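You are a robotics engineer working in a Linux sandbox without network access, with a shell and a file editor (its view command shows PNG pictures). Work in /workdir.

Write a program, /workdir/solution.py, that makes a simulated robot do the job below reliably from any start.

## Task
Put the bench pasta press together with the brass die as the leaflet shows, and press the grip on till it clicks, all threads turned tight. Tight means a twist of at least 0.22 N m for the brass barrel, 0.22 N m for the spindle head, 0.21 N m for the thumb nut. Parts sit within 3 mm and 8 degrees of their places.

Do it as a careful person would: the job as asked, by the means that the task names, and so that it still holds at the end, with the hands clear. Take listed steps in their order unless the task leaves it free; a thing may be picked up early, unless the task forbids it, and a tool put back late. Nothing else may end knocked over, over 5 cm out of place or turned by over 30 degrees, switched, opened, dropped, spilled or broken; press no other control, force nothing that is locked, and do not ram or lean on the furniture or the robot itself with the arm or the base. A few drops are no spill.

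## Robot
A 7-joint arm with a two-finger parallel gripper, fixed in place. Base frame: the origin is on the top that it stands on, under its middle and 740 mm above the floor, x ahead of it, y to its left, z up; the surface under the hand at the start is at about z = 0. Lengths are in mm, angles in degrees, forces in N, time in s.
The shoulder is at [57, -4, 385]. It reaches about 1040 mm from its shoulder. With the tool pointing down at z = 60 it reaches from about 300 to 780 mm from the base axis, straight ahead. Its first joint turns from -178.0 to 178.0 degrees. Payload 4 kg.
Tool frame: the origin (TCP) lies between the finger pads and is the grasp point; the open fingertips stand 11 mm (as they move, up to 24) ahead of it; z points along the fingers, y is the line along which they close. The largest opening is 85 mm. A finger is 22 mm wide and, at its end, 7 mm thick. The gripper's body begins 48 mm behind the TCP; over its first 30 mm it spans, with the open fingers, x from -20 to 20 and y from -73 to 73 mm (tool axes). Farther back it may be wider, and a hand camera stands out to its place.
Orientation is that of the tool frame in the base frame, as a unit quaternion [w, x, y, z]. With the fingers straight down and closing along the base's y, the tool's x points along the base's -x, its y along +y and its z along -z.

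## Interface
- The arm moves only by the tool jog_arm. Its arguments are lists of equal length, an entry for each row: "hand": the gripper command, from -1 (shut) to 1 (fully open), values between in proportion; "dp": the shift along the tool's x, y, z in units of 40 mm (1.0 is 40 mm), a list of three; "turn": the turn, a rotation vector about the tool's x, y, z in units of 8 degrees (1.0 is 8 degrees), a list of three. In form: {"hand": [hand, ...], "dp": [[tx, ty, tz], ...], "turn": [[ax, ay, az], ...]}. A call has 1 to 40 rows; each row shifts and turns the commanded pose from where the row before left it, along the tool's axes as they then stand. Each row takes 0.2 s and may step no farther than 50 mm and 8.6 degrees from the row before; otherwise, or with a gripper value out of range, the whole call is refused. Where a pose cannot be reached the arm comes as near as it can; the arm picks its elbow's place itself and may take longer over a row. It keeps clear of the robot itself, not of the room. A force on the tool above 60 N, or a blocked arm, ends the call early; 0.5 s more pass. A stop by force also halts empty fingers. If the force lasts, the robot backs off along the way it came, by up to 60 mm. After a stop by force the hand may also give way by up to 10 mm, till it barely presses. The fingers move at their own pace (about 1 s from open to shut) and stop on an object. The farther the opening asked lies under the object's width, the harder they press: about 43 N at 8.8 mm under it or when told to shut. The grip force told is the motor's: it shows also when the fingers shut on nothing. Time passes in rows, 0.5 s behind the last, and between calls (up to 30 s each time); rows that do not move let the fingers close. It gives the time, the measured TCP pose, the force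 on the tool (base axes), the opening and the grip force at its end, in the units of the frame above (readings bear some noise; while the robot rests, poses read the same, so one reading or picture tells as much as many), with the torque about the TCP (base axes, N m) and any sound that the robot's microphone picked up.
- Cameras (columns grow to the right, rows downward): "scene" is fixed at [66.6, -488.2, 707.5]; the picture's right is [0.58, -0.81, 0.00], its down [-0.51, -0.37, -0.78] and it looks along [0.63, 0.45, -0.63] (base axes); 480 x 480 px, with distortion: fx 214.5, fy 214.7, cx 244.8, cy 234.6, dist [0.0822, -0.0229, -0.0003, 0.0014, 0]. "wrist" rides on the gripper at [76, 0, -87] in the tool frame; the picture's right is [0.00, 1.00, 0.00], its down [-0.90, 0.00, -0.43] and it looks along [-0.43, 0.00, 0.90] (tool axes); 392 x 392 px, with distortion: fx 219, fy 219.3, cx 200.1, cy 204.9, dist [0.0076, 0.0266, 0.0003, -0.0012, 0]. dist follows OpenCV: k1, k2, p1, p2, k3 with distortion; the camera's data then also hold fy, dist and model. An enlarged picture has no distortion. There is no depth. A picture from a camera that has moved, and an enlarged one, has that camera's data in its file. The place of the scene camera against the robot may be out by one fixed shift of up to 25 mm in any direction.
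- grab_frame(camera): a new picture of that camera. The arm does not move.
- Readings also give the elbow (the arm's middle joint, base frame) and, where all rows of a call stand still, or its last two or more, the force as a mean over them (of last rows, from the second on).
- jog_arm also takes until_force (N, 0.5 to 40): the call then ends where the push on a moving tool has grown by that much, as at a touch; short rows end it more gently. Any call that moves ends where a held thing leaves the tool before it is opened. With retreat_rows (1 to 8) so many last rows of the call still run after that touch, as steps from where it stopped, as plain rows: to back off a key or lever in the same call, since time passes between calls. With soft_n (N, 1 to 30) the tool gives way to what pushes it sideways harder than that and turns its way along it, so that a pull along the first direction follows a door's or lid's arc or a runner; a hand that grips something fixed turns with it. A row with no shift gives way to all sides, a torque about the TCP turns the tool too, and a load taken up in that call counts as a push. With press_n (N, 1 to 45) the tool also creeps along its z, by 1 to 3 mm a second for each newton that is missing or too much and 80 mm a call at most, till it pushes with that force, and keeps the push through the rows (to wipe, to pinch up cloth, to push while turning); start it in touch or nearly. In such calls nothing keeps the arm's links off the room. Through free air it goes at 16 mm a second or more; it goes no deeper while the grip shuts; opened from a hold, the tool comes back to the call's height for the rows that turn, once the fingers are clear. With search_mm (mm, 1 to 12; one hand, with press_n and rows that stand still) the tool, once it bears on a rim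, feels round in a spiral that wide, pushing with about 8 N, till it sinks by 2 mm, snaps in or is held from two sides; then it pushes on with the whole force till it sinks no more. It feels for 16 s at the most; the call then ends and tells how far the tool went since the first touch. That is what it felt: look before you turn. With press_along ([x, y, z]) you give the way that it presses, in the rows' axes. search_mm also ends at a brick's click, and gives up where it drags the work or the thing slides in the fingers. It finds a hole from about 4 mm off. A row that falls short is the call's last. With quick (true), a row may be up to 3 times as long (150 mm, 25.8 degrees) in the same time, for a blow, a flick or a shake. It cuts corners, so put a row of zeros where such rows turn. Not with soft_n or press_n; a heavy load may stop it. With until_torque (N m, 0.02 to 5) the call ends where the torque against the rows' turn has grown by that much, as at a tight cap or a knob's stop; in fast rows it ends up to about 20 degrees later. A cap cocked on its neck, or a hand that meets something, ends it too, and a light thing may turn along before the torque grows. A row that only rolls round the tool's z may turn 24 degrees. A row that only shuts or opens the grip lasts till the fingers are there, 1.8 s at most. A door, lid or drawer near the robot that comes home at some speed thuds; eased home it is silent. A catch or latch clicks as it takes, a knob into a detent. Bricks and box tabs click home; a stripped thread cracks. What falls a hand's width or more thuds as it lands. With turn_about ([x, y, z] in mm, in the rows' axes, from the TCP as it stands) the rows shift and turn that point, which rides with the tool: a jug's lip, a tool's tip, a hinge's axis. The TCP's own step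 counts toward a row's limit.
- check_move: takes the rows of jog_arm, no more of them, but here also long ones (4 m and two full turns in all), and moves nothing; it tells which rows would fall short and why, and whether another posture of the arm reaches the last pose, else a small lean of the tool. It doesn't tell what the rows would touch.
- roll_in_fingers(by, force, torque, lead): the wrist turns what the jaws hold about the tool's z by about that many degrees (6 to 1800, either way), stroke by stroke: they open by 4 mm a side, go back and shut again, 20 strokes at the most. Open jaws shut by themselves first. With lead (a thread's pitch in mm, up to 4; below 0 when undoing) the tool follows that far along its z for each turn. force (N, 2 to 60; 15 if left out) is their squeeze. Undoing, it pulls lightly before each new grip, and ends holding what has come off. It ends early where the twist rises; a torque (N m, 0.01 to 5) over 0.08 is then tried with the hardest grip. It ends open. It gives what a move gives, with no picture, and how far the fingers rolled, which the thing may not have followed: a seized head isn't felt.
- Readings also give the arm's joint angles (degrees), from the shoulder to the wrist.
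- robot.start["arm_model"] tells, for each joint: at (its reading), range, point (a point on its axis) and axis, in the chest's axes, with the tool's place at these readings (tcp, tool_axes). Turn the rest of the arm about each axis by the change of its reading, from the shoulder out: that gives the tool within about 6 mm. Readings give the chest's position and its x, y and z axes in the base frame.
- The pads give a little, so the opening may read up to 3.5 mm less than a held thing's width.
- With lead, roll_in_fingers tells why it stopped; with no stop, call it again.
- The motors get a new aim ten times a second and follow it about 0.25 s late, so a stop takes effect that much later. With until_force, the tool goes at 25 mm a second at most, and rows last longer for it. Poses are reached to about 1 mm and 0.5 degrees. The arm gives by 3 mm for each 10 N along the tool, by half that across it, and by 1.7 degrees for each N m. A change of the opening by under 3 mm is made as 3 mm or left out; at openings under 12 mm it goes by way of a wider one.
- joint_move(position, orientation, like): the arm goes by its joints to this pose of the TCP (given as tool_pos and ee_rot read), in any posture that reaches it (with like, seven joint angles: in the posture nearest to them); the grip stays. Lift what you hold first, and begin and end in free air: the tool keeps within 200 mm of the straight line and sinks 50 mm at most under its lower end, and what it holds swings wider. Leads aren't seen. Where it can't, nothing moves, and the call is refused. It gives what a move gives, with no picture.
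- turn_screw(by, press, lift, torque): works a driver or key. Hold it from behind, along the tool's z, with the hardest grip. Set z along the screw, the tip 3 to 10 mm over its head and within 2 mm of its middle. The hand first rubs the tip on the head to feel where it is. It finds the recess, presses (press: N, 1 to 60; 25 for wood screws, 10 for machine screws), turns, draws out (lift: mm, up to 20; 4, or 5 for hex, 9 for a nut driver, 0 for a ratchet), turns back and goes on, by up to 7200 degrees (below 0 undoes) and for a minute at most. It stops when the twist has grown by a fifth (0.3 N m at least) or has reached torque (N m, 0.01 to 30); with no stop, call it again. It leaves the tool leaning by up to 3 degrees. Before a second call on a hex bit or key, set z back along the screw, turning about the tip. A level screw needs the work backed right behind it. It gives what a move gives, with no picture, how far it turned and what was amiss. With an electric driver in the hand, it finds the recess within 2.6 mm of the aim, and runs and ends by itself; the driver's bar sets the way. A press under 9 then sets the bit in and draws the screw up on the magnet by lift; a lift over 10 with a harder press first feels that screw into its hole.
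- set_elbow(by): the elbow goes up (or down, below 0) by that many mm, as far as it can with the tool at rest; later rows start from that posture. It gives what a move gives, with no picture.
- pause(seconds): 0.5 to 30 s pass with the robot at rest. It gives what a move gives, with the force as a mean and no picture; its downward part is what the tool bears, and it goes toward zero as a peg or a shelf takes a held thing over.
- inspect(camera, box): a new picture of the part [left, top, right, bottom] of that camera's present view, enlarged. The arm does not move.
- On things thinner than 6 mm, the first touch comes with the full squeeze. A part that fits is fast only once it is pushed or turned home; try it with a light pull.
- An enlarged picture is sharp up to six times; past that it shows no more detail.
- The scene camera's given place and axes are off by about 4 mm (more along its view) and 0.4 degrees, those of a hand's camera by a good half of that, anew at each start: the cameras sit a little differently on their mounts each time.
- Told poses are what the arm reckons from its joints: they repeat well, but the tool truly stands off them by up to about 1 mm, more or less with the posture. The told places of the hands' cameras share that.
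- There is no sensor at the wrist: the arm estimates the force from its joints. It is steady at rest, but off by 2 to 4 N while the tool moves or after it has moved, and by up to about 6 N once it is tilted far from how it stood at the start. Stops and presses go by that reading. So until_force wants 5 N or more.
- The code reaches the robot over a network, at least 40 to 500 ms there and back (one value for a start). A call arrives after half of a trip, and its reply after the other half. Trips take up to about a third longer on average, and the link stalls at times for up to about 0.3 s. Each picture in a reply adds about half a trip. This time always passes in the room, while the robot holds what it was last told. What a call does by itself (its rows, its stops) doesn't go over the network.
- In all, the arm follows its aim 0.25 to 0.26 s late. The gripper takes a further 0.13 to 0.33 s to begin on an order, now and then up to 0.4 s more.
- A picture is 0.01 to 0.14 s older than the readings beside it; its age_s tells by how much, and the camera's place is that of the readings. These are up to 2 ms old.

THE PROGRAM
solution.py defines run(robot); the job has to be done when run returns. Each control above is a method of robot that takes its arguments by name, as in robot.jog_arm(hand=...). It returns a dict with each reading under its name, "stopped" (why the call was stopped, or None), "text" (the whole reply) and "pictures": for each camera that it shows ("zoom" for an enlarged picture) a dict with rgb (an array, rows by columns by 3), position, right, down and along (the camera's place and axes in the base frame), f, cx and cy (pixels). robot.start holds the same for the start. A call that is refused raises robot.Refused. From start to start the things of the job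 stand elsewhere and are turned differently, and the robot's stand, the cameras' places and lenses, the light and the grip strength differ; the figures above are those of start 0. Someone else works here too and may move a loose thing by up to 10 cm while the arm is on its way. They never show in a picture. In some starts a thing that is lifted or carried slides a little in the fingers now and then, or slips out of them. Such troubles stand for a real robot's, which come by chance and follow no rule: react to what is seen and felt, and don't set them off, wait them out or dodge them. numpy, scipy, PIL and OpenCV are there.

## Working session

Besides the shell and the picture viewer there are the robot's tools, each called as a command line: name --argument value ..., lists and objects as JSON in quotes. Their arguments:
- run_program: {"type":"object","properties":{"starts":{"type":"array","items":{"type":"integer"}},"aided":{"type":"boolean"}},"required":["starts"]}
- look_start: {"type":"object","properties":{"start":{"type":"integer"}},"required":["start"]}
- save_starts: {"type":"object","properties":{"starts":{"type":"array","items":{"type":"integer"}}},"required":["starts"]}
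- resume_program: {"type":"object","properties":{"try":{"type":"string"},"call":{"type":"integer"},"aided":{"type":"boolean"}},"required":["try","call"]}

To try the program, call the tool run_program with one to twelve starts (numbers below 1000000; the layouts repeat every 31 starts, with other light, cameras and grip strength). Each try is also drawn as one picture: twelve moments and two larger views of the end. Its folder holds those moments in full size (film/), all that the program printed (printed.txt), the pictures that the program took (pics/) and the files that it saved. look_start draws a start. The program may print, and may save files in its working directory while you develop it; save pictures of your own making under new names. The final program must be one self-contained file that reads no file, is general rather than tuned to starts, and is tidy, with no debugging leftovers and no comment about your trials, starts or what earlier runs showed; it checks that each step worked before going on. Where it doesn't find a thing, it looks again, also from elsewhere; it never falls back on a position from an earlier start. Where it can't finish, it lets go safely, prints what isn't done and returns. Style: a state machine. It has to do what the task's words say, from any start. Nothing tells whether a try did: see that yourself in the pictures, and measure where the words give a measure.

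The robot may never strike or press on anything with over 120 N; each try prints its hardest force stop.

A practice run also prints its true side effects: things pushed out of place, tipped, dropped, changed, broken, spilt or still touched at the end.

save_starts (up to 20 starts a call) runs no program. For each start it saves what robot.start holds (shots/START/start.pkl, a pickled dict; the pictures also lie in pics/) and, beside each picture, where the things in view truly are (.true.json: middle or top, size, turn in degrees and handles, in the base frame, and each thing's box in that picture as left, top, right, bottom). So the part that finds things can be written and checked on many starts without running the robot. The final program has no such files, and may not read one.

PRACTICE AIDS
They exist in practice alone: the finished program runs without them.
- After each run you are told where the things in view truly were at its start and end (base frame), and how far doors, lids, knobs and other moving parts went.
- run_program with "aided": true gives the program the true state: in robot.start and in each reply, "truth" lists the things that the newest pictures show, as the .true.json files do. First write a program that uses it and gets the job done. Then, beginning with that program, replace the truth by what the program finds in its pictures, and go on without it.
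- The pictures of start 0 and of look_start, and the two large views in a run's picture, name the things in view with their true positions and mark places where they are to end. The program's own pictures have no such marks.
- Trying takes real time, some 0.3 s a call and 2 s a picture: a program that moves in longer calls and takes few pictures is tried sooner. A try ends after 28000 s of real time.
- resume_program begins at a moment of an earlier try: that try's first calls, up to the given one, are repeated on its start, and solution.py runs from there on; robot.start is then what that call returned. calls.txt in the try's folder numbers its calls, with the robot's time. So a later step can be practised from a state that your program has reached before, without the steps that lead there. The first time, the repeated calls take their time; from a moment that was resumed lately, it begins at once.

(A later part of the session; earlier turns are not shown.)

run_program --starts '[31,33,34,35,36,37,38,39,40,41,42,49]'

```text
start 31: the program ran to its end; ended at 854 s after 387 calls; force stops 0; side effects: none; picture: runs/032_start31/film.png
truly, at the start (base frame, mm): brass die middle [373.0, -124.0, 9.0], turned -12.0 degrees; piston middle [317.0, 188.0, 21.0], turned -28.0 degrees; crank arm middle [700.0, -289.0, 14.0], turned 49.0 degrees; brass barrel middle [257.0, 31.0, 33.0], turned 158.0 degrees; spindle head middle [777.0, -35.0, 19.0], turned 13.0 degrees; thumb nut middle [520.0, -112.0, 10.0], turned 83.0 degrees; wooden grip middle [663.0, -211.0, 13.0], turned 138.0 degrees; crank rest middle [500.0, -196.0, 6.0], turned -45.0 degrees; leaflet middle [531.0, 257.0, 133.0], turned -29.0 degrees
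truly, at the end (base frame, mm): crank arm middle [700.0, -289.0, 14.0], turned 49.0 degrees; brass barrel middle [417.0, 7.0, 138.0], turned -116.0 degrees; spindle head middle [378.0, -353.0, 46.0], turned 180.0 degrees; thumb nut middle [520.0, -112.0, 10.0], turned 83.0 degrees; wooden grip middle [663.0, -211.0, 13.0], turned 138.0 degrees; crank rest middle [500.0, -196.0, 6.0], turned -45.0 degrees
107 46 TAKE the fingers did not get hold of the brass die
221 106 MOUNT the brass barrel did not go on
238 116 MOUNT the brass barrel did not go on
626 252 MOUNT the piston doesn't show where it should be
631 255 MOUNT the piston doesn't show where it should be
678 281 MOUNT the piston doesn't show where it should be
683 284 MOUNT the piston doesn't show where it should be
729 310 MOUNT the piston doesn't show where it should be
734 313 MOUNT the piston doesn't show where it should be
779 339 MOUNT the piston doesn't show where it should be
784 342 MOUNT the piston doesn't show where it should be
829 368 MOUNT the piston doesn't show where it should be
837 372 MOUNT the piston doesn't show where it should be
Not done: spindle head, crank arm, thumb nut, wooden grip; the piston doesn't show where it should be.

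start 33: the program ran to its end; ended at 1325 s after 546 calls; force stops 0; side effects: none; picture: runs/032_start33/film.png
truly, at the start (base frame, mm): brass die middle [250.0, 256.0, 9.0], turned 158.0 degrees; piston middle [87.0, 347.0, 21.0], turned 13.0 degrees; crank arm middle [643.0, 146.0, 26.0], turned 145.0 degrees; brass barrel middle [510.0, 308.0, 33.0], turned 147.0 degrees; spindle head middle [477.0, 105.0, 19.0], turned -86.0 degrees; thumb nut middle [674.0, 281.0, 10.0], turned 123.0 degrees; wooden grip middle [613.0, 420.0, 13.0], turned 147.0 degrees; crank rest middle [633.0, 166.0, 6.0], turned -31.0 degrees
truly, at the end (base frame, mm): crank arm middle [430.0, 239.0, 258.0], turned -15.0 degrees; brass barrel middle [390.0, 250.0, 138.0], turned -20.0 degrees; spindle head middle [390.0, 250.0, 220.0], turned 165.0 degrees; thumb nut middle [390.0, 250.0, 264.0], turned 97.0 degrees; wooden grip middle [475.0, 227.0, 280.0], turned 136.0 degrees
143 80 TAKE the brass barrel has left the fingers
204 117 TAKE the brass barrel has left the fingers
511 250 MOUNT the arm was stopped on its way: the held thing left the tool; the commanded pose is now the measured one
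565 281 TAKE the spindle head has left the fingers
624 315 MOUNT the arm was stopped on its way: the held thing left the tool; the commanded pose is now the measured one
The press is together: its threads are tight and the grip has clicked on.

start 34: the program ran to its end; ended at 1200 s after 432 calls; force stops 0; side effects: none; picture: runs/032_start34/film.png
truly, at the start (base frame, mm): brass die middle [287.0, 303.0, 9.0], turned -22.0 degrees; piston middle [120.0, 325.0, 21.0], turned -11.0 degrees; crank arm middle [759.0, 103.0, 14.0], turned -63.0 degrees; brass barrel middle [470.0, 208.0, 33.0], turned 127.0 degrees; spindle head middle [555.0, 392.0, 19.0], turned 122.0 degrees; thumb nut middle [609.0, 319.0, 10.0], turned -60.0 degrees; wooden grip middle [681.0, 292.0, 13.0], turned -46.0 degrees; leaflet middle [356.0, 560.0, 133.0], turned 2.0 degrees; blue die middle [170.0, 160.0, 9.0], turned 0.0 degrees
truly, at the end (base frame, mm): crank arm middle [482.0, 250.0, 258.0], turned 0.0 degrees; brass barrel middle [440.0, 250.0, 138.0], turned -104.0 degrees; spindle head middle [440.0, 250.0, 220.0], turned 1.0 degrees; thumb nut middle [440.0, 250.0, 264.0], turned -112.0 degrees; wooden grip middle [528.0, 250.0, 280.0], turned -59.0 degrees; crank rest middle [642.0, 165.0, 6.0], turned 0.0 degrees
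149 74 MOUNT the brass barrel can't be set down as it is held
154 76 MOUNT the brass barrel can't be set down as it is held
157 77 MOUNT the brass barrel can't be set down as it is held
The press is together: its threads are tight and the grip has clicked on.

start 35: the program ran to its end; ended at 1020 s after 500 calls; force stops 0; side effects: none; picture: runs/032_start35/film.png
truly, at the start (base frame, mm): brass die middle [471.0, -283.0, 9.0], turned -79.0 degrees; piston middle [320.0, 273.0, 21.0], turned 58.0 degrees; crank arm middle [574.0, 52.0, 14.0], turned 140.0 degrees; brass barrel middle [253.0, 171.0, 33.0], turned 142.0 degrees; spindle head middle [633.0, -145.0, 19.0], turned -44.0 degrees; thumb nut middle [375.0, -47.0, 10.0], turned 77.0 degrees; wooden grip middle [684.0, -227.0, 13.0], turned -139.0 degrees; leaflet middle [669.0, 191.0, 133.0], turned -42.0 degrees; blue die middle [233.0, 64.0, 9.0], turned -45.0 degrees
truly, at the end (base frame, mm): brass barrel middle [488.0, -64.0, 138.0], turned 165.0 degrees; spindle head middle [488.0, -64.0, 220.0], turned 30.0 degrees; thumb nut middle [375.0, -47.0, 10.0], turned 77.0 degrees; blue die middle [233.0, 64.0, 9.0], turned -45.0 degrees; leaflet middle [669.0, 191.0, 133.0], turned -42.0 degrees
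156 81 MOUNT the brass die doesn't show where it should be
160 84 MOUNT the brass die doesn't show where it should be
164 87 MOUNT the brass die doesn't show where it should be
188 103 LOCATE the brass barrel doesn't show in the same place from both sides
217 122 TAKE the fingers did not get hold of the brass barrel
820 352 TAKE there is no free way for the arm
834 362 TAKE there is no free way for the arm
848 373 TAKE there is no free way for the arm
862 384 TAKE there is no free way for the arm
876 394 TAKE there is no free way for the arm
890 405 TAKE there is no free way for the arm
905 416 TAKE there is no free way for the arm
919 426 TAKE there is no free way for the arm
933 436 TAKE there is no free way for the arm
946 446 TAKE there is no free way for the arm
960 456 TAKE there is no free way for the arm
975 468 TAKE there is no free way for the arm
988 477 TAKE there is no free way for the arm
1003 489 TAKE there is no free way for the arm
1017 499 TAKE there is no free way for the arm
Not done: thumb nut, wooden grip; there is no free way for the arm.

start 36: the program ran to its end; ended at 421 s after 158 calls; force stops 0; side effects: bp piston is still touched; picture: runs/032_start36/film.png
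truly, at the start (base frame, mm): brass die middle [167.0, 306.0, 9.0], turned -32.0 degrees; piston middle [339.0, 240.0, 21.0], turned 122.0 degrees; crank arm middle [602.0, 118.0, 14.0], turned 36.0 degrees; brass barrel middle [79.0, 508.0, 33.0], turned -111.0 degrees; spindle head middle [789.0, 307.0, 19.0], turned -1.0 degrees; thumb nut middle [457.0, 260.0, 10.0], turned 121.0 degrees; wooden grip middle [533.0, 338.0, 13.0], turned 85.0 degrees
truly, at the end (base frame, mm): brass die middle [390.0, 300.0, 103.0], turned -28.0 degrees; piston middle [320.0, 258.0, 144.0], turned 122.0 degrees; crank arm middle [602.0, 118.0, 14.0], turned 36.0 degrees; brass barrel middle [390.0, 300.0, 138.0], turned -43.0 degrees; spindle head middle [789.0, 307.0, 19.0], turned -1.0 degrees; thumb nut middle [457.0, 260.0, 10.0], turned 121.0 degrees; wooden grip middle [533.0, 338.0, 13.0], turned 85.0 degrees; blue die middle [120.0, 210.0, 9.0], turned 0.0 degrees; crank rest middle [592.0, 215.0, 6.0], turned 0.0 degrees; leaflet middle [477.0, 583.0, 133.0], turned -5.0 degrees
372 143 MOUNT there is no free way for the arm
376 144 MOUNT there is no free way for the arm
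379 145 MOUNT there is no free way for the arm
382 146 PARK there is no free way for the arm
386 147 MOUNT there is no free way for the arm
389 148 MOUNT there is no free way for the arm
392 149 PARK there is no free way for the arm
395 150 MOUNT there is no free way for the arm
398 151 MOUNT there is no free way for the arm
402 152 PARK there is no free way for the arm
405 153 MOUNT there is no free way for the arm
408 154 MOUNT there is no free way for the arm
411 155 PARK there is no free way for the arm
415 156 MOUNT there is no free way for the arm
418 157 MOUNT there is no free way for the arm
Not done: piston, spindle head, crank arm, thumb nut, wooden grip; there is no free way for the arm.

start 37: the program ran to its end; ended at 1368 s after 433 calls; force stops 0; side effects: none; picture: runs/032_start37/film.png
truly, at the start (base frame, mm): brass die middle [2.0, 450.0, 9.0], turned -167.0 degrees; piston middle [145.0, 318.0, 21.0], turned -116.0 degrees; crank arm middle [649.0, 218.0, 14.0], turned -106.0 degrees; brass barrel middle [228.0, 281.0, 33.0], turned -90.0 degrees; spindle head middle [738.0, 168.0, 19.0], turned -129.0 degrees; thumb nut middle [749.0, 401.0, 10.0], turned 82.0 degrees; wooden grip middle [459.0, 354.0, 13.0], turned -62.0 degrees; leaflet middle [390.0, 599.0, 133.0], turned 4.0 degrees; crank rest middle [569.0, 259.0, 6.0], turned 18.0 degrees
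truly, at the end (base frame, mm): crank arm middle [382.0, 300.0, 258.0], turned 0.0 degrees; brass barrel middle [340.0, 300.0, 138.0], turned -45.0 degrees; spindle head middle [340.0, 300.0, 220.0], turned 91.0 degrees; thumb nut middle [340.0, 300.0, 264.0], turned 128.0 degrees; wooden grip middle [428.0, 300.0, 280.0], turned -59.0 degrees; crank rest middle [569.0, 259.0, 6.0], turned 18.0 degrees
418 144 TAKE the fingers did not get hold of the piston
The press is together: its threads are tight and the grip has clicked on.

start 38: the program ran to its end; ended at 992 s after 406 calls; force stops 0; side effects: none; picture: runs/032_start38/film.png
truly, at the start (base frame, mm): brass die middle [748.0, 319.0, 9.0], turned -180.0 degrees; piston middle [638.0, 104.0, 21.0], turned -51.0 degrees; crank arm middle [458.0, -37.0, 14.0], turned -72.0 degrees; brass barrel middle [710.0, 197.0, 33.0], turned 36.0 degrees; spindle head middle [483.0, 244.0, 19.0], turned 113.0 degrees; thumb nut middle [234.0, 105.0, 10.0], turned 26.0 degrees; wooden grip middle [402.0, -166.0, 13.0], turned -151.0 degrees; leaflet middle [738.0, -54.0, 133.0], turned -141.0 degrees; crank rest middle [369.0, -72.0, 6.0], turned -119.0 degrees
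truly, at the end (base frame, mm): crank arm middle [464.0, 57.0, 254.0], turned -151.0 degrees; brass barrel middle [502.0, 78.0, 138.0], turned 153.0 degrees; spindle head middle [502.0, 78.0, 220.0], turned -62.0 degrees; thumb nut middle [303.0, 123.0, 10.0], turned -164.0 degrees; wooden grip middle [402.0, -166.0, 13.0], turned -151.0 degrees; crank rest middle [369.0, -72.0, 6.0], turned -119.0 degrees; blue die middle [629.0, 332.0, 9.0], turned -135.0 degrees
761 292 TAKE the thumb nut has left the fingers
805 313 TAKE the thumb nut can't be reached
819 320 TAKE the thumb nut can't be reached
833 327 TAKE the thumb nut can't be reached
847 334 TAKE the thumb nut can't be reached
860 341 TAKE the thumb nut can't be reached
874 348 TAKE the thumb nut can't be reached
888 355 TAKE the thumb nut can't be reached
902 362 TAKE the thumb nut can't be reached
916 369 TAKE the thumb nut can't be reached
930 376 TAKE the thumb nut can't be reached
944 383 TAKE the thumb nut can't be reached
958 390 TAKE the thumb nut can't be reached
972 397 TAKE the thumb nut can't be reached
986 404 TAKE the thumb nut can't be reached
Not done: thumb nut, wooden grip; the thumb nut can't be reached.

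start 39: the program ran to its end; ended at 1120 s after 378 calls; force stops 0; side effects: none; picture: runs/032_start39/film.png
truly, at the start (base frame, mm): brass die middle [176.0, 427.0, 9.0], turned 11.0 degrees; piston middle [221.0, 321.0, 21.0], turned 41.0 degrees; crank arm middle [535.0, 444.0, 14.0], turned 149.0 degrees; brass barrel middle [372.0, 227.0, 33.0], turned -12.0 degrees; spindle head middle [763.0, 221.0, 19.0], turned -36.0 degrees; thumb nut middle [518.0, 287.0, 10.0], turned 113.0 degrees; wooden grip middle [524.0, 49.0, 13.0], turned -96.0 degrees; crank rest middle [592.0, 215.0, 6.0], turned 0.0 degrees; blue die middle [120.0, 210.0, 9.0], turned 0.0 degrees
truly, at the end (base frame, mm): crank arm middle [432.0, 300.0, 258.0], turned -1.0 degrees; brass barrel middle [390.0, 300.0, 138.0], turned 129.0 degrees; spindle head middle [390.0, 300.0, 220.0], turned -90.0 degrees; thumb nut middle [390.0, 300.0, 264.0], turned 137.0 degrees; wooden grip middle [478.0, 299.0, 280.0], turned -61.0 degrees; crank rest middle [592.0, 215.0, 6.0], turned 0.0 degrees
133 72 TAKE the brass barrel doesn't show in the fingers
The press is together: its threads are tight and the grip has clicked on.

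start 40: the program ran to its end; ended at 1344 s after 421 calls; force stops 0; side effects: none; picture: runs/032_start40/film.png
truly, at the start (base frame, mm): brass die middle [254.0, 367.0, 9.0], turned 159.0 degrees; piston middle [244.0, 197.0, 21.0], turned -134.0 degrees; crank arm middle [647.0, 315.0, 23.0], turned 172.0 degrees; brass barrel middle [358.0, 39.0, 33.0], turned 120.0 degrees; spindle head middle [487.0, 254.0, 19.0], turned -174.0 degrees; thumb nut middle [350.0, 258.0, 10.0], turned 49.0 degrees; wooden grip middle [753.0, 279.0, 13.0], turned 140.0 degrees
truly, at the end (base frame, mm): crank arm middle [432.0, 299.0, 258.0], turned -1.0 degrees; brass barrel middle [390.0, 300.0, 138.0], turned 135.0 degrees; spindle head middle [390.0, 300.0, 220.0], turned -90.0 degrees; thumb nut middle [390.0, 300.0, 264.0], turned 69.0 degrees; wooden grip middle [478.0, 298.0, 280.0], turned 108.0 degrees; leaflet middle [489.0, 555.0, 133.0], turned -11.0 degrees; crank rest middle [602.0, 299.0, 6.0], turned -38.0 degrees
1248 385 MOUNT the wooden grip did not go on
The press is together: its threads are tight and the grip has clicked on.

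start 41: the program ran to its end; ended at 1130 s after 413 calls; force stops 0; side effects: none; picture: runs/032_start41/film.png
truly, at the start (base frame, mm): brass die middle [38.0, 371.0, 9.0], turned -16.0 degrees; piston middle [383.0, 233.0, 21.0], turned -15.0 degrees; crank arm middle [727.0, 143.0, 14.0], turned -77.0 degrees; brass barrel middle [162.0, 311.0, 33.0], turned 25.0 degrees; spindle head middle [473.0, 252.0, 19.0], turned -118.0 degrees; thumb nut middle [620.0, 159.0, 10.0], turned -179.0 degrees; wooden grip middle [524.0, 389.0, 13.0], turned 98.0 degrees; crank rest middle [592.0, 215.0, 6.0], turned 0.0 degrees
truly, at the end (base frame, mm): crank arm middle [430.0, 288.0, 258.0], turned -17.0 degrees; brass barrel middle [390.0, 300.0, 138.0], turned 68.0 degrees; spindle head middle [390.0, 300.0, 220.0], turned 164.0 degrees; thumb nut middle [390.0, 300.0, 264.0], turned 156.0 degrees; wooden grip middle [474.0, 275.0, 280.0], turned 119.0 degrees; crank rest middle [592.0, 215.0, 6.0], turned 0.0 degrees
98 44 TAKE the fingers did not get hold of the brass die
The press is together: its threads are tight and the grip has clicked on.

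start 42: the program ran to its end; ended at 1547 s after 556 calls; force stops 0; side effects: none; picture: runs/032_start42/film.png
truly, at the start (base frame, mm): brass die middle [296.0, -185.0, 9.0], turned 104.0 degrees; piston middle [386.0, -187.0, 21.0], turned 160.0 degrees; crank arm middle [70.0, -409.0, 14.0], turned -26.0 degrees; brass barrel middle [280.0, -79.0, 33.0], turned -10.0 degrees; spindle head middle [136.0, -284.0, 19.0], turned -70.0 degrees; thumb nut middle [219.0, -425.0, 10.0], turned 127.0 degrees; wooden grip middle [318.0, -540.0, 13.0], turned -98.0 degrees; leaflet middle [550.0, -341.0, 133.0], turned -89.0 degrees
truly, at the end (base frame, mm): crank arm middle [237.0, -380.0, 258.0], turned -108.0 degrees; brass barrel middle [250.0, -340.0, 138.0], turned -147.0 degrees; spindle head middle [250.0, -340.0, 220.0], turned 73.0 degrees; thumb nut middle [250.0, -340.0, 264.0], turned 83.0 degrees; wooden grip middle [223.0, -424.0, 280.0], turned -160.0 degrees; crank rest middle [165.0, -542.0, 6.0], turned -90.0 degrees
110 48 MOUNT the arm was stopped on its way: the held thing left the tool; the commanded pose is now the measured one
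168 77 TAKE the brass die has left the fingers
216 103 TAKE the brass die has been moved
636 258 TAKE the spindle head has left the fingers
The press is together: its threads are tight and the grip has clicked on.

start 49: the program ran to its end; ended at 620 s after 306 calls; force stops 0; side effects: none; picture: runs/032_start49/film.png
truly, at the start (base frame, mm): brass die middle [393.0, 311.0, 9.0], turned 27.0 degrees; piston middle [682.0, 38.0, 21.0], turned -1.0 degrees; crank arm middle [538.0, 35.0, 14.0], turned -88.0 degrees; brass barrel middle [575.0, 176.0, 33.0], turned -175.0 degrees; spindle head middle [503.0, 331.0, 19.0], turned 124.0 degrees; thumb nut middle [359.0, 210.0, 10.0], turned -56.0 degrees; wooden grip middle [174.0, 380.0, 13.0], turned 56.0 degrees; crank rest middle [258.0, 235.0, 6.0], turned 180.0 degrees
truly, at the end (base frame, mm): crank arm middle [538.0, 35.0, 14.0], turned -88.0 degrees; brass barrel middle [460.0, 150.0, 138.0], turned 82.0 degrees; spindle head middle [382.0, 369.0, 19.0], turned 17.0 degrees; thumb nut middle [359.0, 210.0, 10.0], turned -56.0 degrees; wooden grip middle [174.0, 380.0, 13.0], turned 56.0 degrees; crank rest middle [258.0, 235.0, 6.0], turned 180.0 degrees
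416 174 MOUNT the piston doesn't show where it should be
422 178 MOUNT the piston doesn't show where it should be
427 181 MOUNT the piston doesn't show where it should be
452 195 LOCATE the spindle head is no longer where it was
462 204 LOCATE the spindle head is no longer where it was
473 213 LOCATE the spindle head is no longer where it was
513 232 LOCATE the spindle head is no longer where it was
524 241 LOCATE the spindle head is no longer where it was
535 250 LOCATE the spindle head is no longer where it was
545 259 LOCATE the spindle head is no longer where it was
585 277 LOCATE the spindle head is no longer where it was
596 286 LOCATE the spindle head is no longer where it was
606 295 LOCATE the spindle head is no longer where it was
617 304 LOCATE the spindle head is no longer where it was
Not done: spindle head, crank arm, thumb nut, wooden grip; the spindle head is no longer where it was.
```

```bash
cd /workdir; ls; ls runs | tail -30; wc -l src/*
```

```text
data
dev
layouts.txt
lib.py
pics
runs
shots
solution.py
src
start0
tmp
018_start1
019_start1
020_start1
021_start1
022_start1
023_start1
024_start1
025_start1
026_start1
027_start1
028_start1
029_start1
030_start1
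031_start1
032_start31
032_start33
032_start34
032_start35
032_start36
032_start37
032_start38
032_start39
032_start40
032_start41
032_start42
032_start49
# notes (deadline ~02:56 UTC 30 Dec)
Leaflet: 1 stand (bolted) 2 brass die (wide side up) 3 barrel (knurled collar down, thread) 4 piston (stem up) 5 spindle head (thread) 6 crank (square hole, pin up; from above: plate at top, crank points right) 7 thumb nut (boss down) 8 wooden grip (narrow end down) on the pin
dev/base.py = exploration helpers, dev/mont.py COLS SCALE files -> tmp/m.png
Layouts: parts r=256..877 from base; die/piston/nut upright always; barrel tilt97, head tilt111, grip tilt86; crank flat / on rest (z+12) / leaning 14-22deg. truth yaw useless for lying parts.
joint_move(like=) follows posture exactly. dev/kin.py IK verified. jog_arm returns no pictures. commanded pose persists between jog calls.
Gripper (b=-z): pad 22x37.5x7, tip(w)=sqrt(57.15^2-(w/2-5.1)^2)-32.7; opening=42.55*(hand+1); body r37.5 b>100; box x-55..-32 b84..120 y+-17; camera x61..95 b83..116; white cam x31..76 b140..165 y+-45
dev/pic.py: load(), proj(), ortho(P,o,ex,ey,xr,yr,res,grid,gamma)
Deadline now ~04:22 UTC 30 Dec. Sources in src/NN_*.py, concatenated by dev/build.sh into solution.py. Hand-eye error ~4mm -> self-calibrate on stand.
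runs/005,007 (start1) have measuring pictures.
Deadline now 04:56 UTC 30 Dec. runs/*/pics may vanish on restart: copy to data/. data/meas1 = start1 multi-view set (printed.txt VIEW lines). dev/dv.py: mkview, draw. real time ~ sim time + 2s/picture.
joint_move sometimes refuses ("found no way") -> need fallback.
    90 src/00_head.py
   192 src/10_shapes.py
    37 src/20_kit.py
   146 src/30_fit.py
   259 src/35_find.py
    89 src/40_kin.py
   147 src/45_space.py
   192 src/50_arm.py
    13 src/55_debug.py
   219 src/60_plan.py
   102 src/65_bench.py
   585 src/70_job.py
  2071 total
```

```bash
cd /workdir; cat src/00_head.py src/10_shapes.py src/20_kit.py
```

```text
"""Puts the bench pasta press together: die, barrel, piston, spindle head, crank, nut, grip.

Lengths are in mm and angles in degrees. A pose is a 4 x 4 matrix in the base frame.
"""
import math
from collections import Counter
from contextlib import suppress
from dataclasses import dataclass
from enum import Enum, auto
from functools import cache

import cv2
import numpy as np
from scipy.spatial.transform import Rotation as Rot

X, Y, Z = np.eye(3)


# ---------------------------------------------------------------- poses

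def unit(v):
    v = np.asarray(v, float)
    return v / np.maximum(np.linalg.norm(v, axis=-1, keepdims=True), 1e-9)


def wrap(angle, period=360):
    return (angle + period / 2) % period - period / 2


def turn(axis, angle):
    return Rot.from_rotvec(unit(axis) * math.radians(angle)).as_matrix()


def heading(angle):
    return np.array([math.cos(math.radians(angle)), math.sin(math.radians(angle)), 0.0])


def bearing(v):
    return math.degrees(math.atan2(v[1], v[0]))


def angle_between(a, b):
    return math.degrees(math.acos(np.clip(unit(a) @ unit(b), -1, 1)))


def axes_from(z, x):
    """Axes with the given z, their x as near to the given one as can be."""
    z = unit(z)
    x = unit(x - z * (z @ x))
    return np.column_stack([x, np.cross(z, x), z])


def pose(place=(0, 0, 0), axes=None):
    T = np.eye(4)
    T[:3, 3] = place
    if axes is not None:
        T[:3, :3] = axes
    return T


def about(point, rotation):
    """The motion that turns the world about a point."""
    return pose(point - rotation @ point, rotation)


def inverse(T):
    return np.linalg.inv(T)


def carry(T, points):
    return points @ T[:3, :3].T + T[:3, 3]


def gap(A, B):
    """How far apart two poses are, in mm and in degrees."""
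    swing = Rot.from_matrix(A[:3, :3].T @ B[:3, :3]).magnitude()
    return np.linalg.norm(A[:3, 3] - B[:3, 3]), math.degrees(swing)


def twist(x):
    """The pose for a shift x[:3] and a rotation vector x[3:] in degrees."""
    return pose(x[:3], Rot.from_rotvec(np.radians(x[3:])).as_matrix())


def spread_over(length, spacing):
    """Evenly spaced fractions of a length."""
    count = max(1, round(length / spacing))
    return (np.arange(count) + 0.5) / count


# ---------------------------------------------------------------- solids

class Lathe:
    """A solid of revolution; its profile runs anticlockwise through (radius, height) corners."""

    CELL = 0.25
    hollow = False

    def __init__(self, profile, x=0.0):
        self.profile = np.array(profile, float)
        self.origin = np.array([x, 0.0, 0.0])
        self.steps = np.roll(self.profile, -1, 0) - self.profile
        self.normals = unit(self.steps[:, ::-1] * [1, -1])
        self.low = np.array([0.0, self.profile[:, 1].min() - 2])
        self.high = self.profile.max(0) + 2
        self.table = self._distance_table()

    def _distance_table(self):
        ranges = [np.arange(a, b + self.CELL, self.CELL) for a, b in zip(self.low, self.high)]
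        grid = np.stack(np.meshgrid(*ranges, indexing="ij"), -1)
        nearest = np.full(grid.shape[:2], np.inf)
        inside = np.zeros(grid.shape[:2], bool)
        for corner, step in zip(self.profile, self.steps):
            if corner[0] == 0 and step[0] == 0:
                continue
            offset = grid - corner
            share = np.clip(offset @ step / (step @ step), 0, 1)
            nearest = np.minimum(nearest, np.linalg.norm(offset - share[..., None] * step, axis=-1))
            if step[1]:
                level = (offset[..., 1] >= 0) != (offset[..., 1] >= step[1])
                inside ^= level & (offset[..., 0] < offset[..., 1] * step[0] / step[1])
        return np.where(inside, -nearest, nearest)

    def distance(self, points):
        r = np.hypot(points[..., 0] - self.origin[0], points[..., 1])
        z = points[..., 2]
        r_in, z_in = np.minimum(r, self.high[0]), np.clip(z, self.low[1], self.high[1])
        near = self.table[(r_in / self.CELL + 0.5).astype(int), ((z_in - self.low[1]) / self.CELL + 0.5).astype(int)]
        beyond = np.hypot(r - r_in, z - z_in)
        return np.where(beyond > 0, np.hypot(near - 2, beyond + 2), near)

    def edges(self, eye, spacing):
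        """Points and tangents of the rims and flanks that may show from the eye."""
        eye = eye - self.origin
        far, side = math.hypot(eye[0], eye[1]) + 1e-6, math.atan2(eye[1], eye[0])
        rows = []
        for corner, step, normal, before in zip(self.profile, self.steps, self.normals, np.roll(self.normals, 1, 0)):
            r, z = corner
            if r > 0:
                angles = 2 * np.pi * spread_over(2 * np.pi * r, spacing)
                sight = np.column_stack([far * np.cos(angles - side) - r, np.full(len(angles), eye[2] - z)])
                front, front_before = sight @ normal > 0, sight @ before > 0
                shown = front | front_before if normal @ before < 0.8 else front != front_before
                rows += [(a, r, z, 0, 1, 0) for a in angles[shown]]
            length = math.hypot(*step)
            if normal[0] > 0.1 and length > spacing / 2:
                graze = (r - normal[1] * (eye[2] - z) / normal[0]) / far
                if abs(graze) < 1:
                    rows += [(side + sign * math.acos(graze), r + s * step[0], z + s * step[1], step[0], 0, step[1])
                             for sign in (-1, 1) for s in spread_over(length, spacing)]
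        angle, r, z, outward, around, upward = np.reshape(rows, (-1, 6)).T
        c, s = np.cos(angle), np.sin(angle)
        tangents = np.column_stack([outward * c - around * s, outward * s + around * c, upward])
        return np.column_stack([r * c, r * s, z]) + self.origin, unit(tangents)

    def hulls(self):
        """Sets of points whose convex hulls together cover the solid."""
        ring = np.array([heading(a) for a in range(0, 360, 20)])
        return [np.vstack([ring * r + Z * z for r, z in (corner, corner + step)]) + self.origin
                for corner, step in zip(self.profile, self.steps) if step[1] > 0]


class Block:
    """A box between two corners; a hollow one is cut out of the solids before it."""

    def __init__(self, low, high, hollow=False):
        self.middle = (np.array(low, float) + high) / 2
        self.half = np.abs(np.array(high, float) - low) / 2
        self.hollow = hollow

    def distance(self, points):
        x, y, z = (np.abs(points[..., k] - self.middle[k]) - self.half[k] for k in range(3))
        outside = np.sqrt(np.maximum(x, 0) ** 2 + np.maximum(y, 0) ** 2 + np.maximum(z, 0) ** 2)
        return outside + np.minimum(np.maximum(np.maximum(x, y), z), 0)

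    def edges(self, eye, spacing):
        points, tangents = [], []
        for k in range(3):
            along = 2 * spread_over(2 * self.half[k], spacing) - 1
            for signs in ((0, 1, 1), (0, 1, -1), (0, -1, 1), (0, -1, -1)):
                corner = np.roll(signs, k)
                if self.hollow or np.any((eye - self.middle) * corner > self.half):
                    points.append(self.middle + self.half * (corner + np.outer(along, np.eye(3)[k])))
                    tangents.append(np.tile(np.eye(3)[k], (len(along), 1)))
        return np.vstack(points), np.vstack(tangents)

    def hulls(self):
        return [self.middle + self.half * (2 * np.array(list(np.ndindex(2, 2, 2))) - 1)]


class Link:
    """A bar with round ends between two (y, z) pivots; it serves for masks alone."""

    hollow = False

    def __init__(self, first, second, half_width, radius):
        ring = np.array([heading(a)[:2] * radius for a in range(0, 360, 30)])
        self.points = np.array([(x, *p) for x in (-half_width, half_width) for end in (first, second) for p in ring + end])

    def hulls(self):
        return [self.points]


class Shape:
    """The solids of one kind of thing, in its own frame, with its colour."""

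    def __init__(self, name, colour, *solids):
        self.name, self.colour, self.solids = name, colour, solids
        self.hulls = [hull for solid in solids if not solid.hollow for hull in solid.hulls()]
        self.corners = np.vstack(self.hulls)
        self.middle = (self.corners.min(0) + self.corners.max(0)) / 2
        self.height = self.corners[:, 2].max()
        self.radius = np.linalg.norm(self.corners - self.middle, axis=1).max()

    def distance(self, points):
        result = np.inf
        for solid in self.solids:
            d = solid.distance(points)
            result = np.maximum(result, -d) if solid.hollow else np.minimum(result, d)
        return result


@dataclass(eq=False)
class Thing:
    """A shape at a pose."""

    shape: Shape
    pose: np.ndarray

    @property
    def place(self):
        return self.pose[:3, 3]

    @property
    def axis(self):
        return self.pose[:3, 2]

    @property
    def middle(self):
        return carry(self.pose, self.shape.middle)

    def moved(self, motion):
        return Thing(self.shape, motion @ self.pose)

    def distance(self, points, within=0.0):
        """Distances to the surface; those over `within` may come out too small."""
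        offset = points - self.middle
        result = np.sqrt(np.einsum("...i,...i", offset, offset)) - self.shape.radius
        near = result < within
        result[near] = self.shape.distance(carry(inverse(self.pose), points[near]))
        return result


def in_sight(points, eye, things, step=2.5):
    """Which of some points none of the things hides from the eye."""
    seen = np.ones(len(points), bool)
    sights = unit(eye - points)
    for thing in things:
        along = ((thing.middle - points) * sights).sum(1)
        aside = np.linalg.norm(thing.middle - points - along[:, None] * sights, axis=1)
        near = seen & (aside < thing.shape.radius) & (along > -thing.shape.radius)
        if near.any():
            far = min(along[near].max() + thing.shape.radius, np.linalg.norm(eye - points[near], axis=1).min())
            steps = np.append([0.8, 1.6], np.arange(max(3, along[near].min() - thing.shape.radius), far, step))
            seen[near] = thing.distance(points[near, None] + sights[near, None] * steps[:, None]).min(1) > -0.25
    return seen


def outline(things, eye, spacing, hiders=()):
    """Points and tangents of the edges of some things that neither they nor the hiders keep from the eye."""
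    points, tangents = [], []
    for thing in things:
        local_eye = carry(inverse(thing.pose), eye)
        for solid in thing.shape.solids:
            p, t = solid.edges(local_eye, spacing)
            points.append(carry(thing.pose, p))
            tangents.append(t @ thing.pose[:3, :3].T)
    points, tangents = np.vstack(points), np.vstack(tangents)
    seen = in_sight(points, eye, [*things, *hiders], max(2.5, spacing / 2))
    return points[seen], tangents[seen]


# ---------------------------------------------------------------- the kit
# Each part's z points up as it is mounted, from its underside.

RING = Lathe([(22, 70), (42, 70), (42, 88), (30.2, 88), (30.2, 99), (29, 100), (23, 100), (22, 99)])
STAND = Shape(
    "stand", "red", RING,
    Block((-16.5, 63, 10), (16.5, 95, 85)), Block((-16, 36, 70), (16, 68, 85)), Block((-60, 40, 0), (60, 124, 10)))
DIE_PROFILE = [(0, 0), (19.6, 0), (21.7, 2.4), (21.7, 6), (26.5, 6), (26.5, 17), (25.5, 18), (0, 18)]
DIE = Shape("brass die", "brass", Lathe(DIE_PROFILE))
SPARE_DIE = Shape("blue die", "blue", Lathe(DIE_PROFILE))
BARREL = Shape("brass barrel", "brass", Lathe([
    (32.7, 0), (35.8, 0), (35.8, 28), (27.4, 28), (27.4, 95), (26.4, 96), (24.2, 96), (24.2, 24), (31, 24), (31, 1.6)]))
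PISTON = Shape("piston", "white", Lathe([
    (0, 0), (21.5, 0), (23.5, 2), (23.5, 19), (22.5, 20), (9, 20), (9, 41.2), (8.2, 42), (0, 42)]))
HEAD = Shape("spindle head", "brass", Lathe([
    (0, 12), (28.2, 12), (28.2, 1.6), (29.7, 0), (32.4, 0), (32.4, 16), (31, 17.5), (19.8, 17.5), (19.8, 37.6),
    (7, 37.6), (7, 66.8), (10.9, 66.8), (10.9, 70.8), (3, 70.8), (3, 90.6), (2, 91.8), (0, 91.8)]))
SQUARE = Shape("spindle's square", "steel", Block((-5.5, -5.5, 70.8), (5.5, 5.5, 78)))
CRANK_THROW = 88.0
CRANK = Shape(
    "crank arm", "steel",
    Block((-16, -12, 0), (100, 12, 10)), Block((-6.2, -6.2, -0.01), (6.2, 6.2, 10.01), hollow=True),
    Lathe([(0, 10), (4, 10), (4, 27), (3, 28), (0, 28)], x=CRANK_THROW))
NUT = Shape("thumb nut", "black", Lathe([(3.4, 0), (6.9, 0), (6.9, 7), (13.8, 7), (13.8, 19), (3.4, 19)]))
GRIP = Shape("wooden grip", "beech", Lathe([
    (0, 20), (4.3, 20), (4.3, 1), (5.6, 0), (11, 0), (11.1, 20), (13.5, 36), (12.9, 47), (11.3, 50.5), (9, 52), (0, 52)]))
REST = Shape(
    "crank rest", "walnut",
    Block((-34, -24, 0), (-22, 24, 12)), Block((22, -24, 0), (34, 24, 12)), Block((-24, -8, 0), (24, 8, 4)))
LEAFLET = Shape("leaflet", "paper", Block((-210, 0, 0), (210, 2, 305)))
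LEAFLET_LEAN = 29
ROBOT_MOUNT = Shape(
    "robot's mount", "black",
    Block((-112, -135, 0), (112, 210, 102)), Block((-100, 130, 0), (-30, 200, 1100)), Block((10, -50, 0), (110, 50, 330)))
WALLS = Shape("walls", "grey", Block((-900, 440, -100), (900, 900, 1500)), Block((-900, -900, -100), (-590, 900, 1500)))
```

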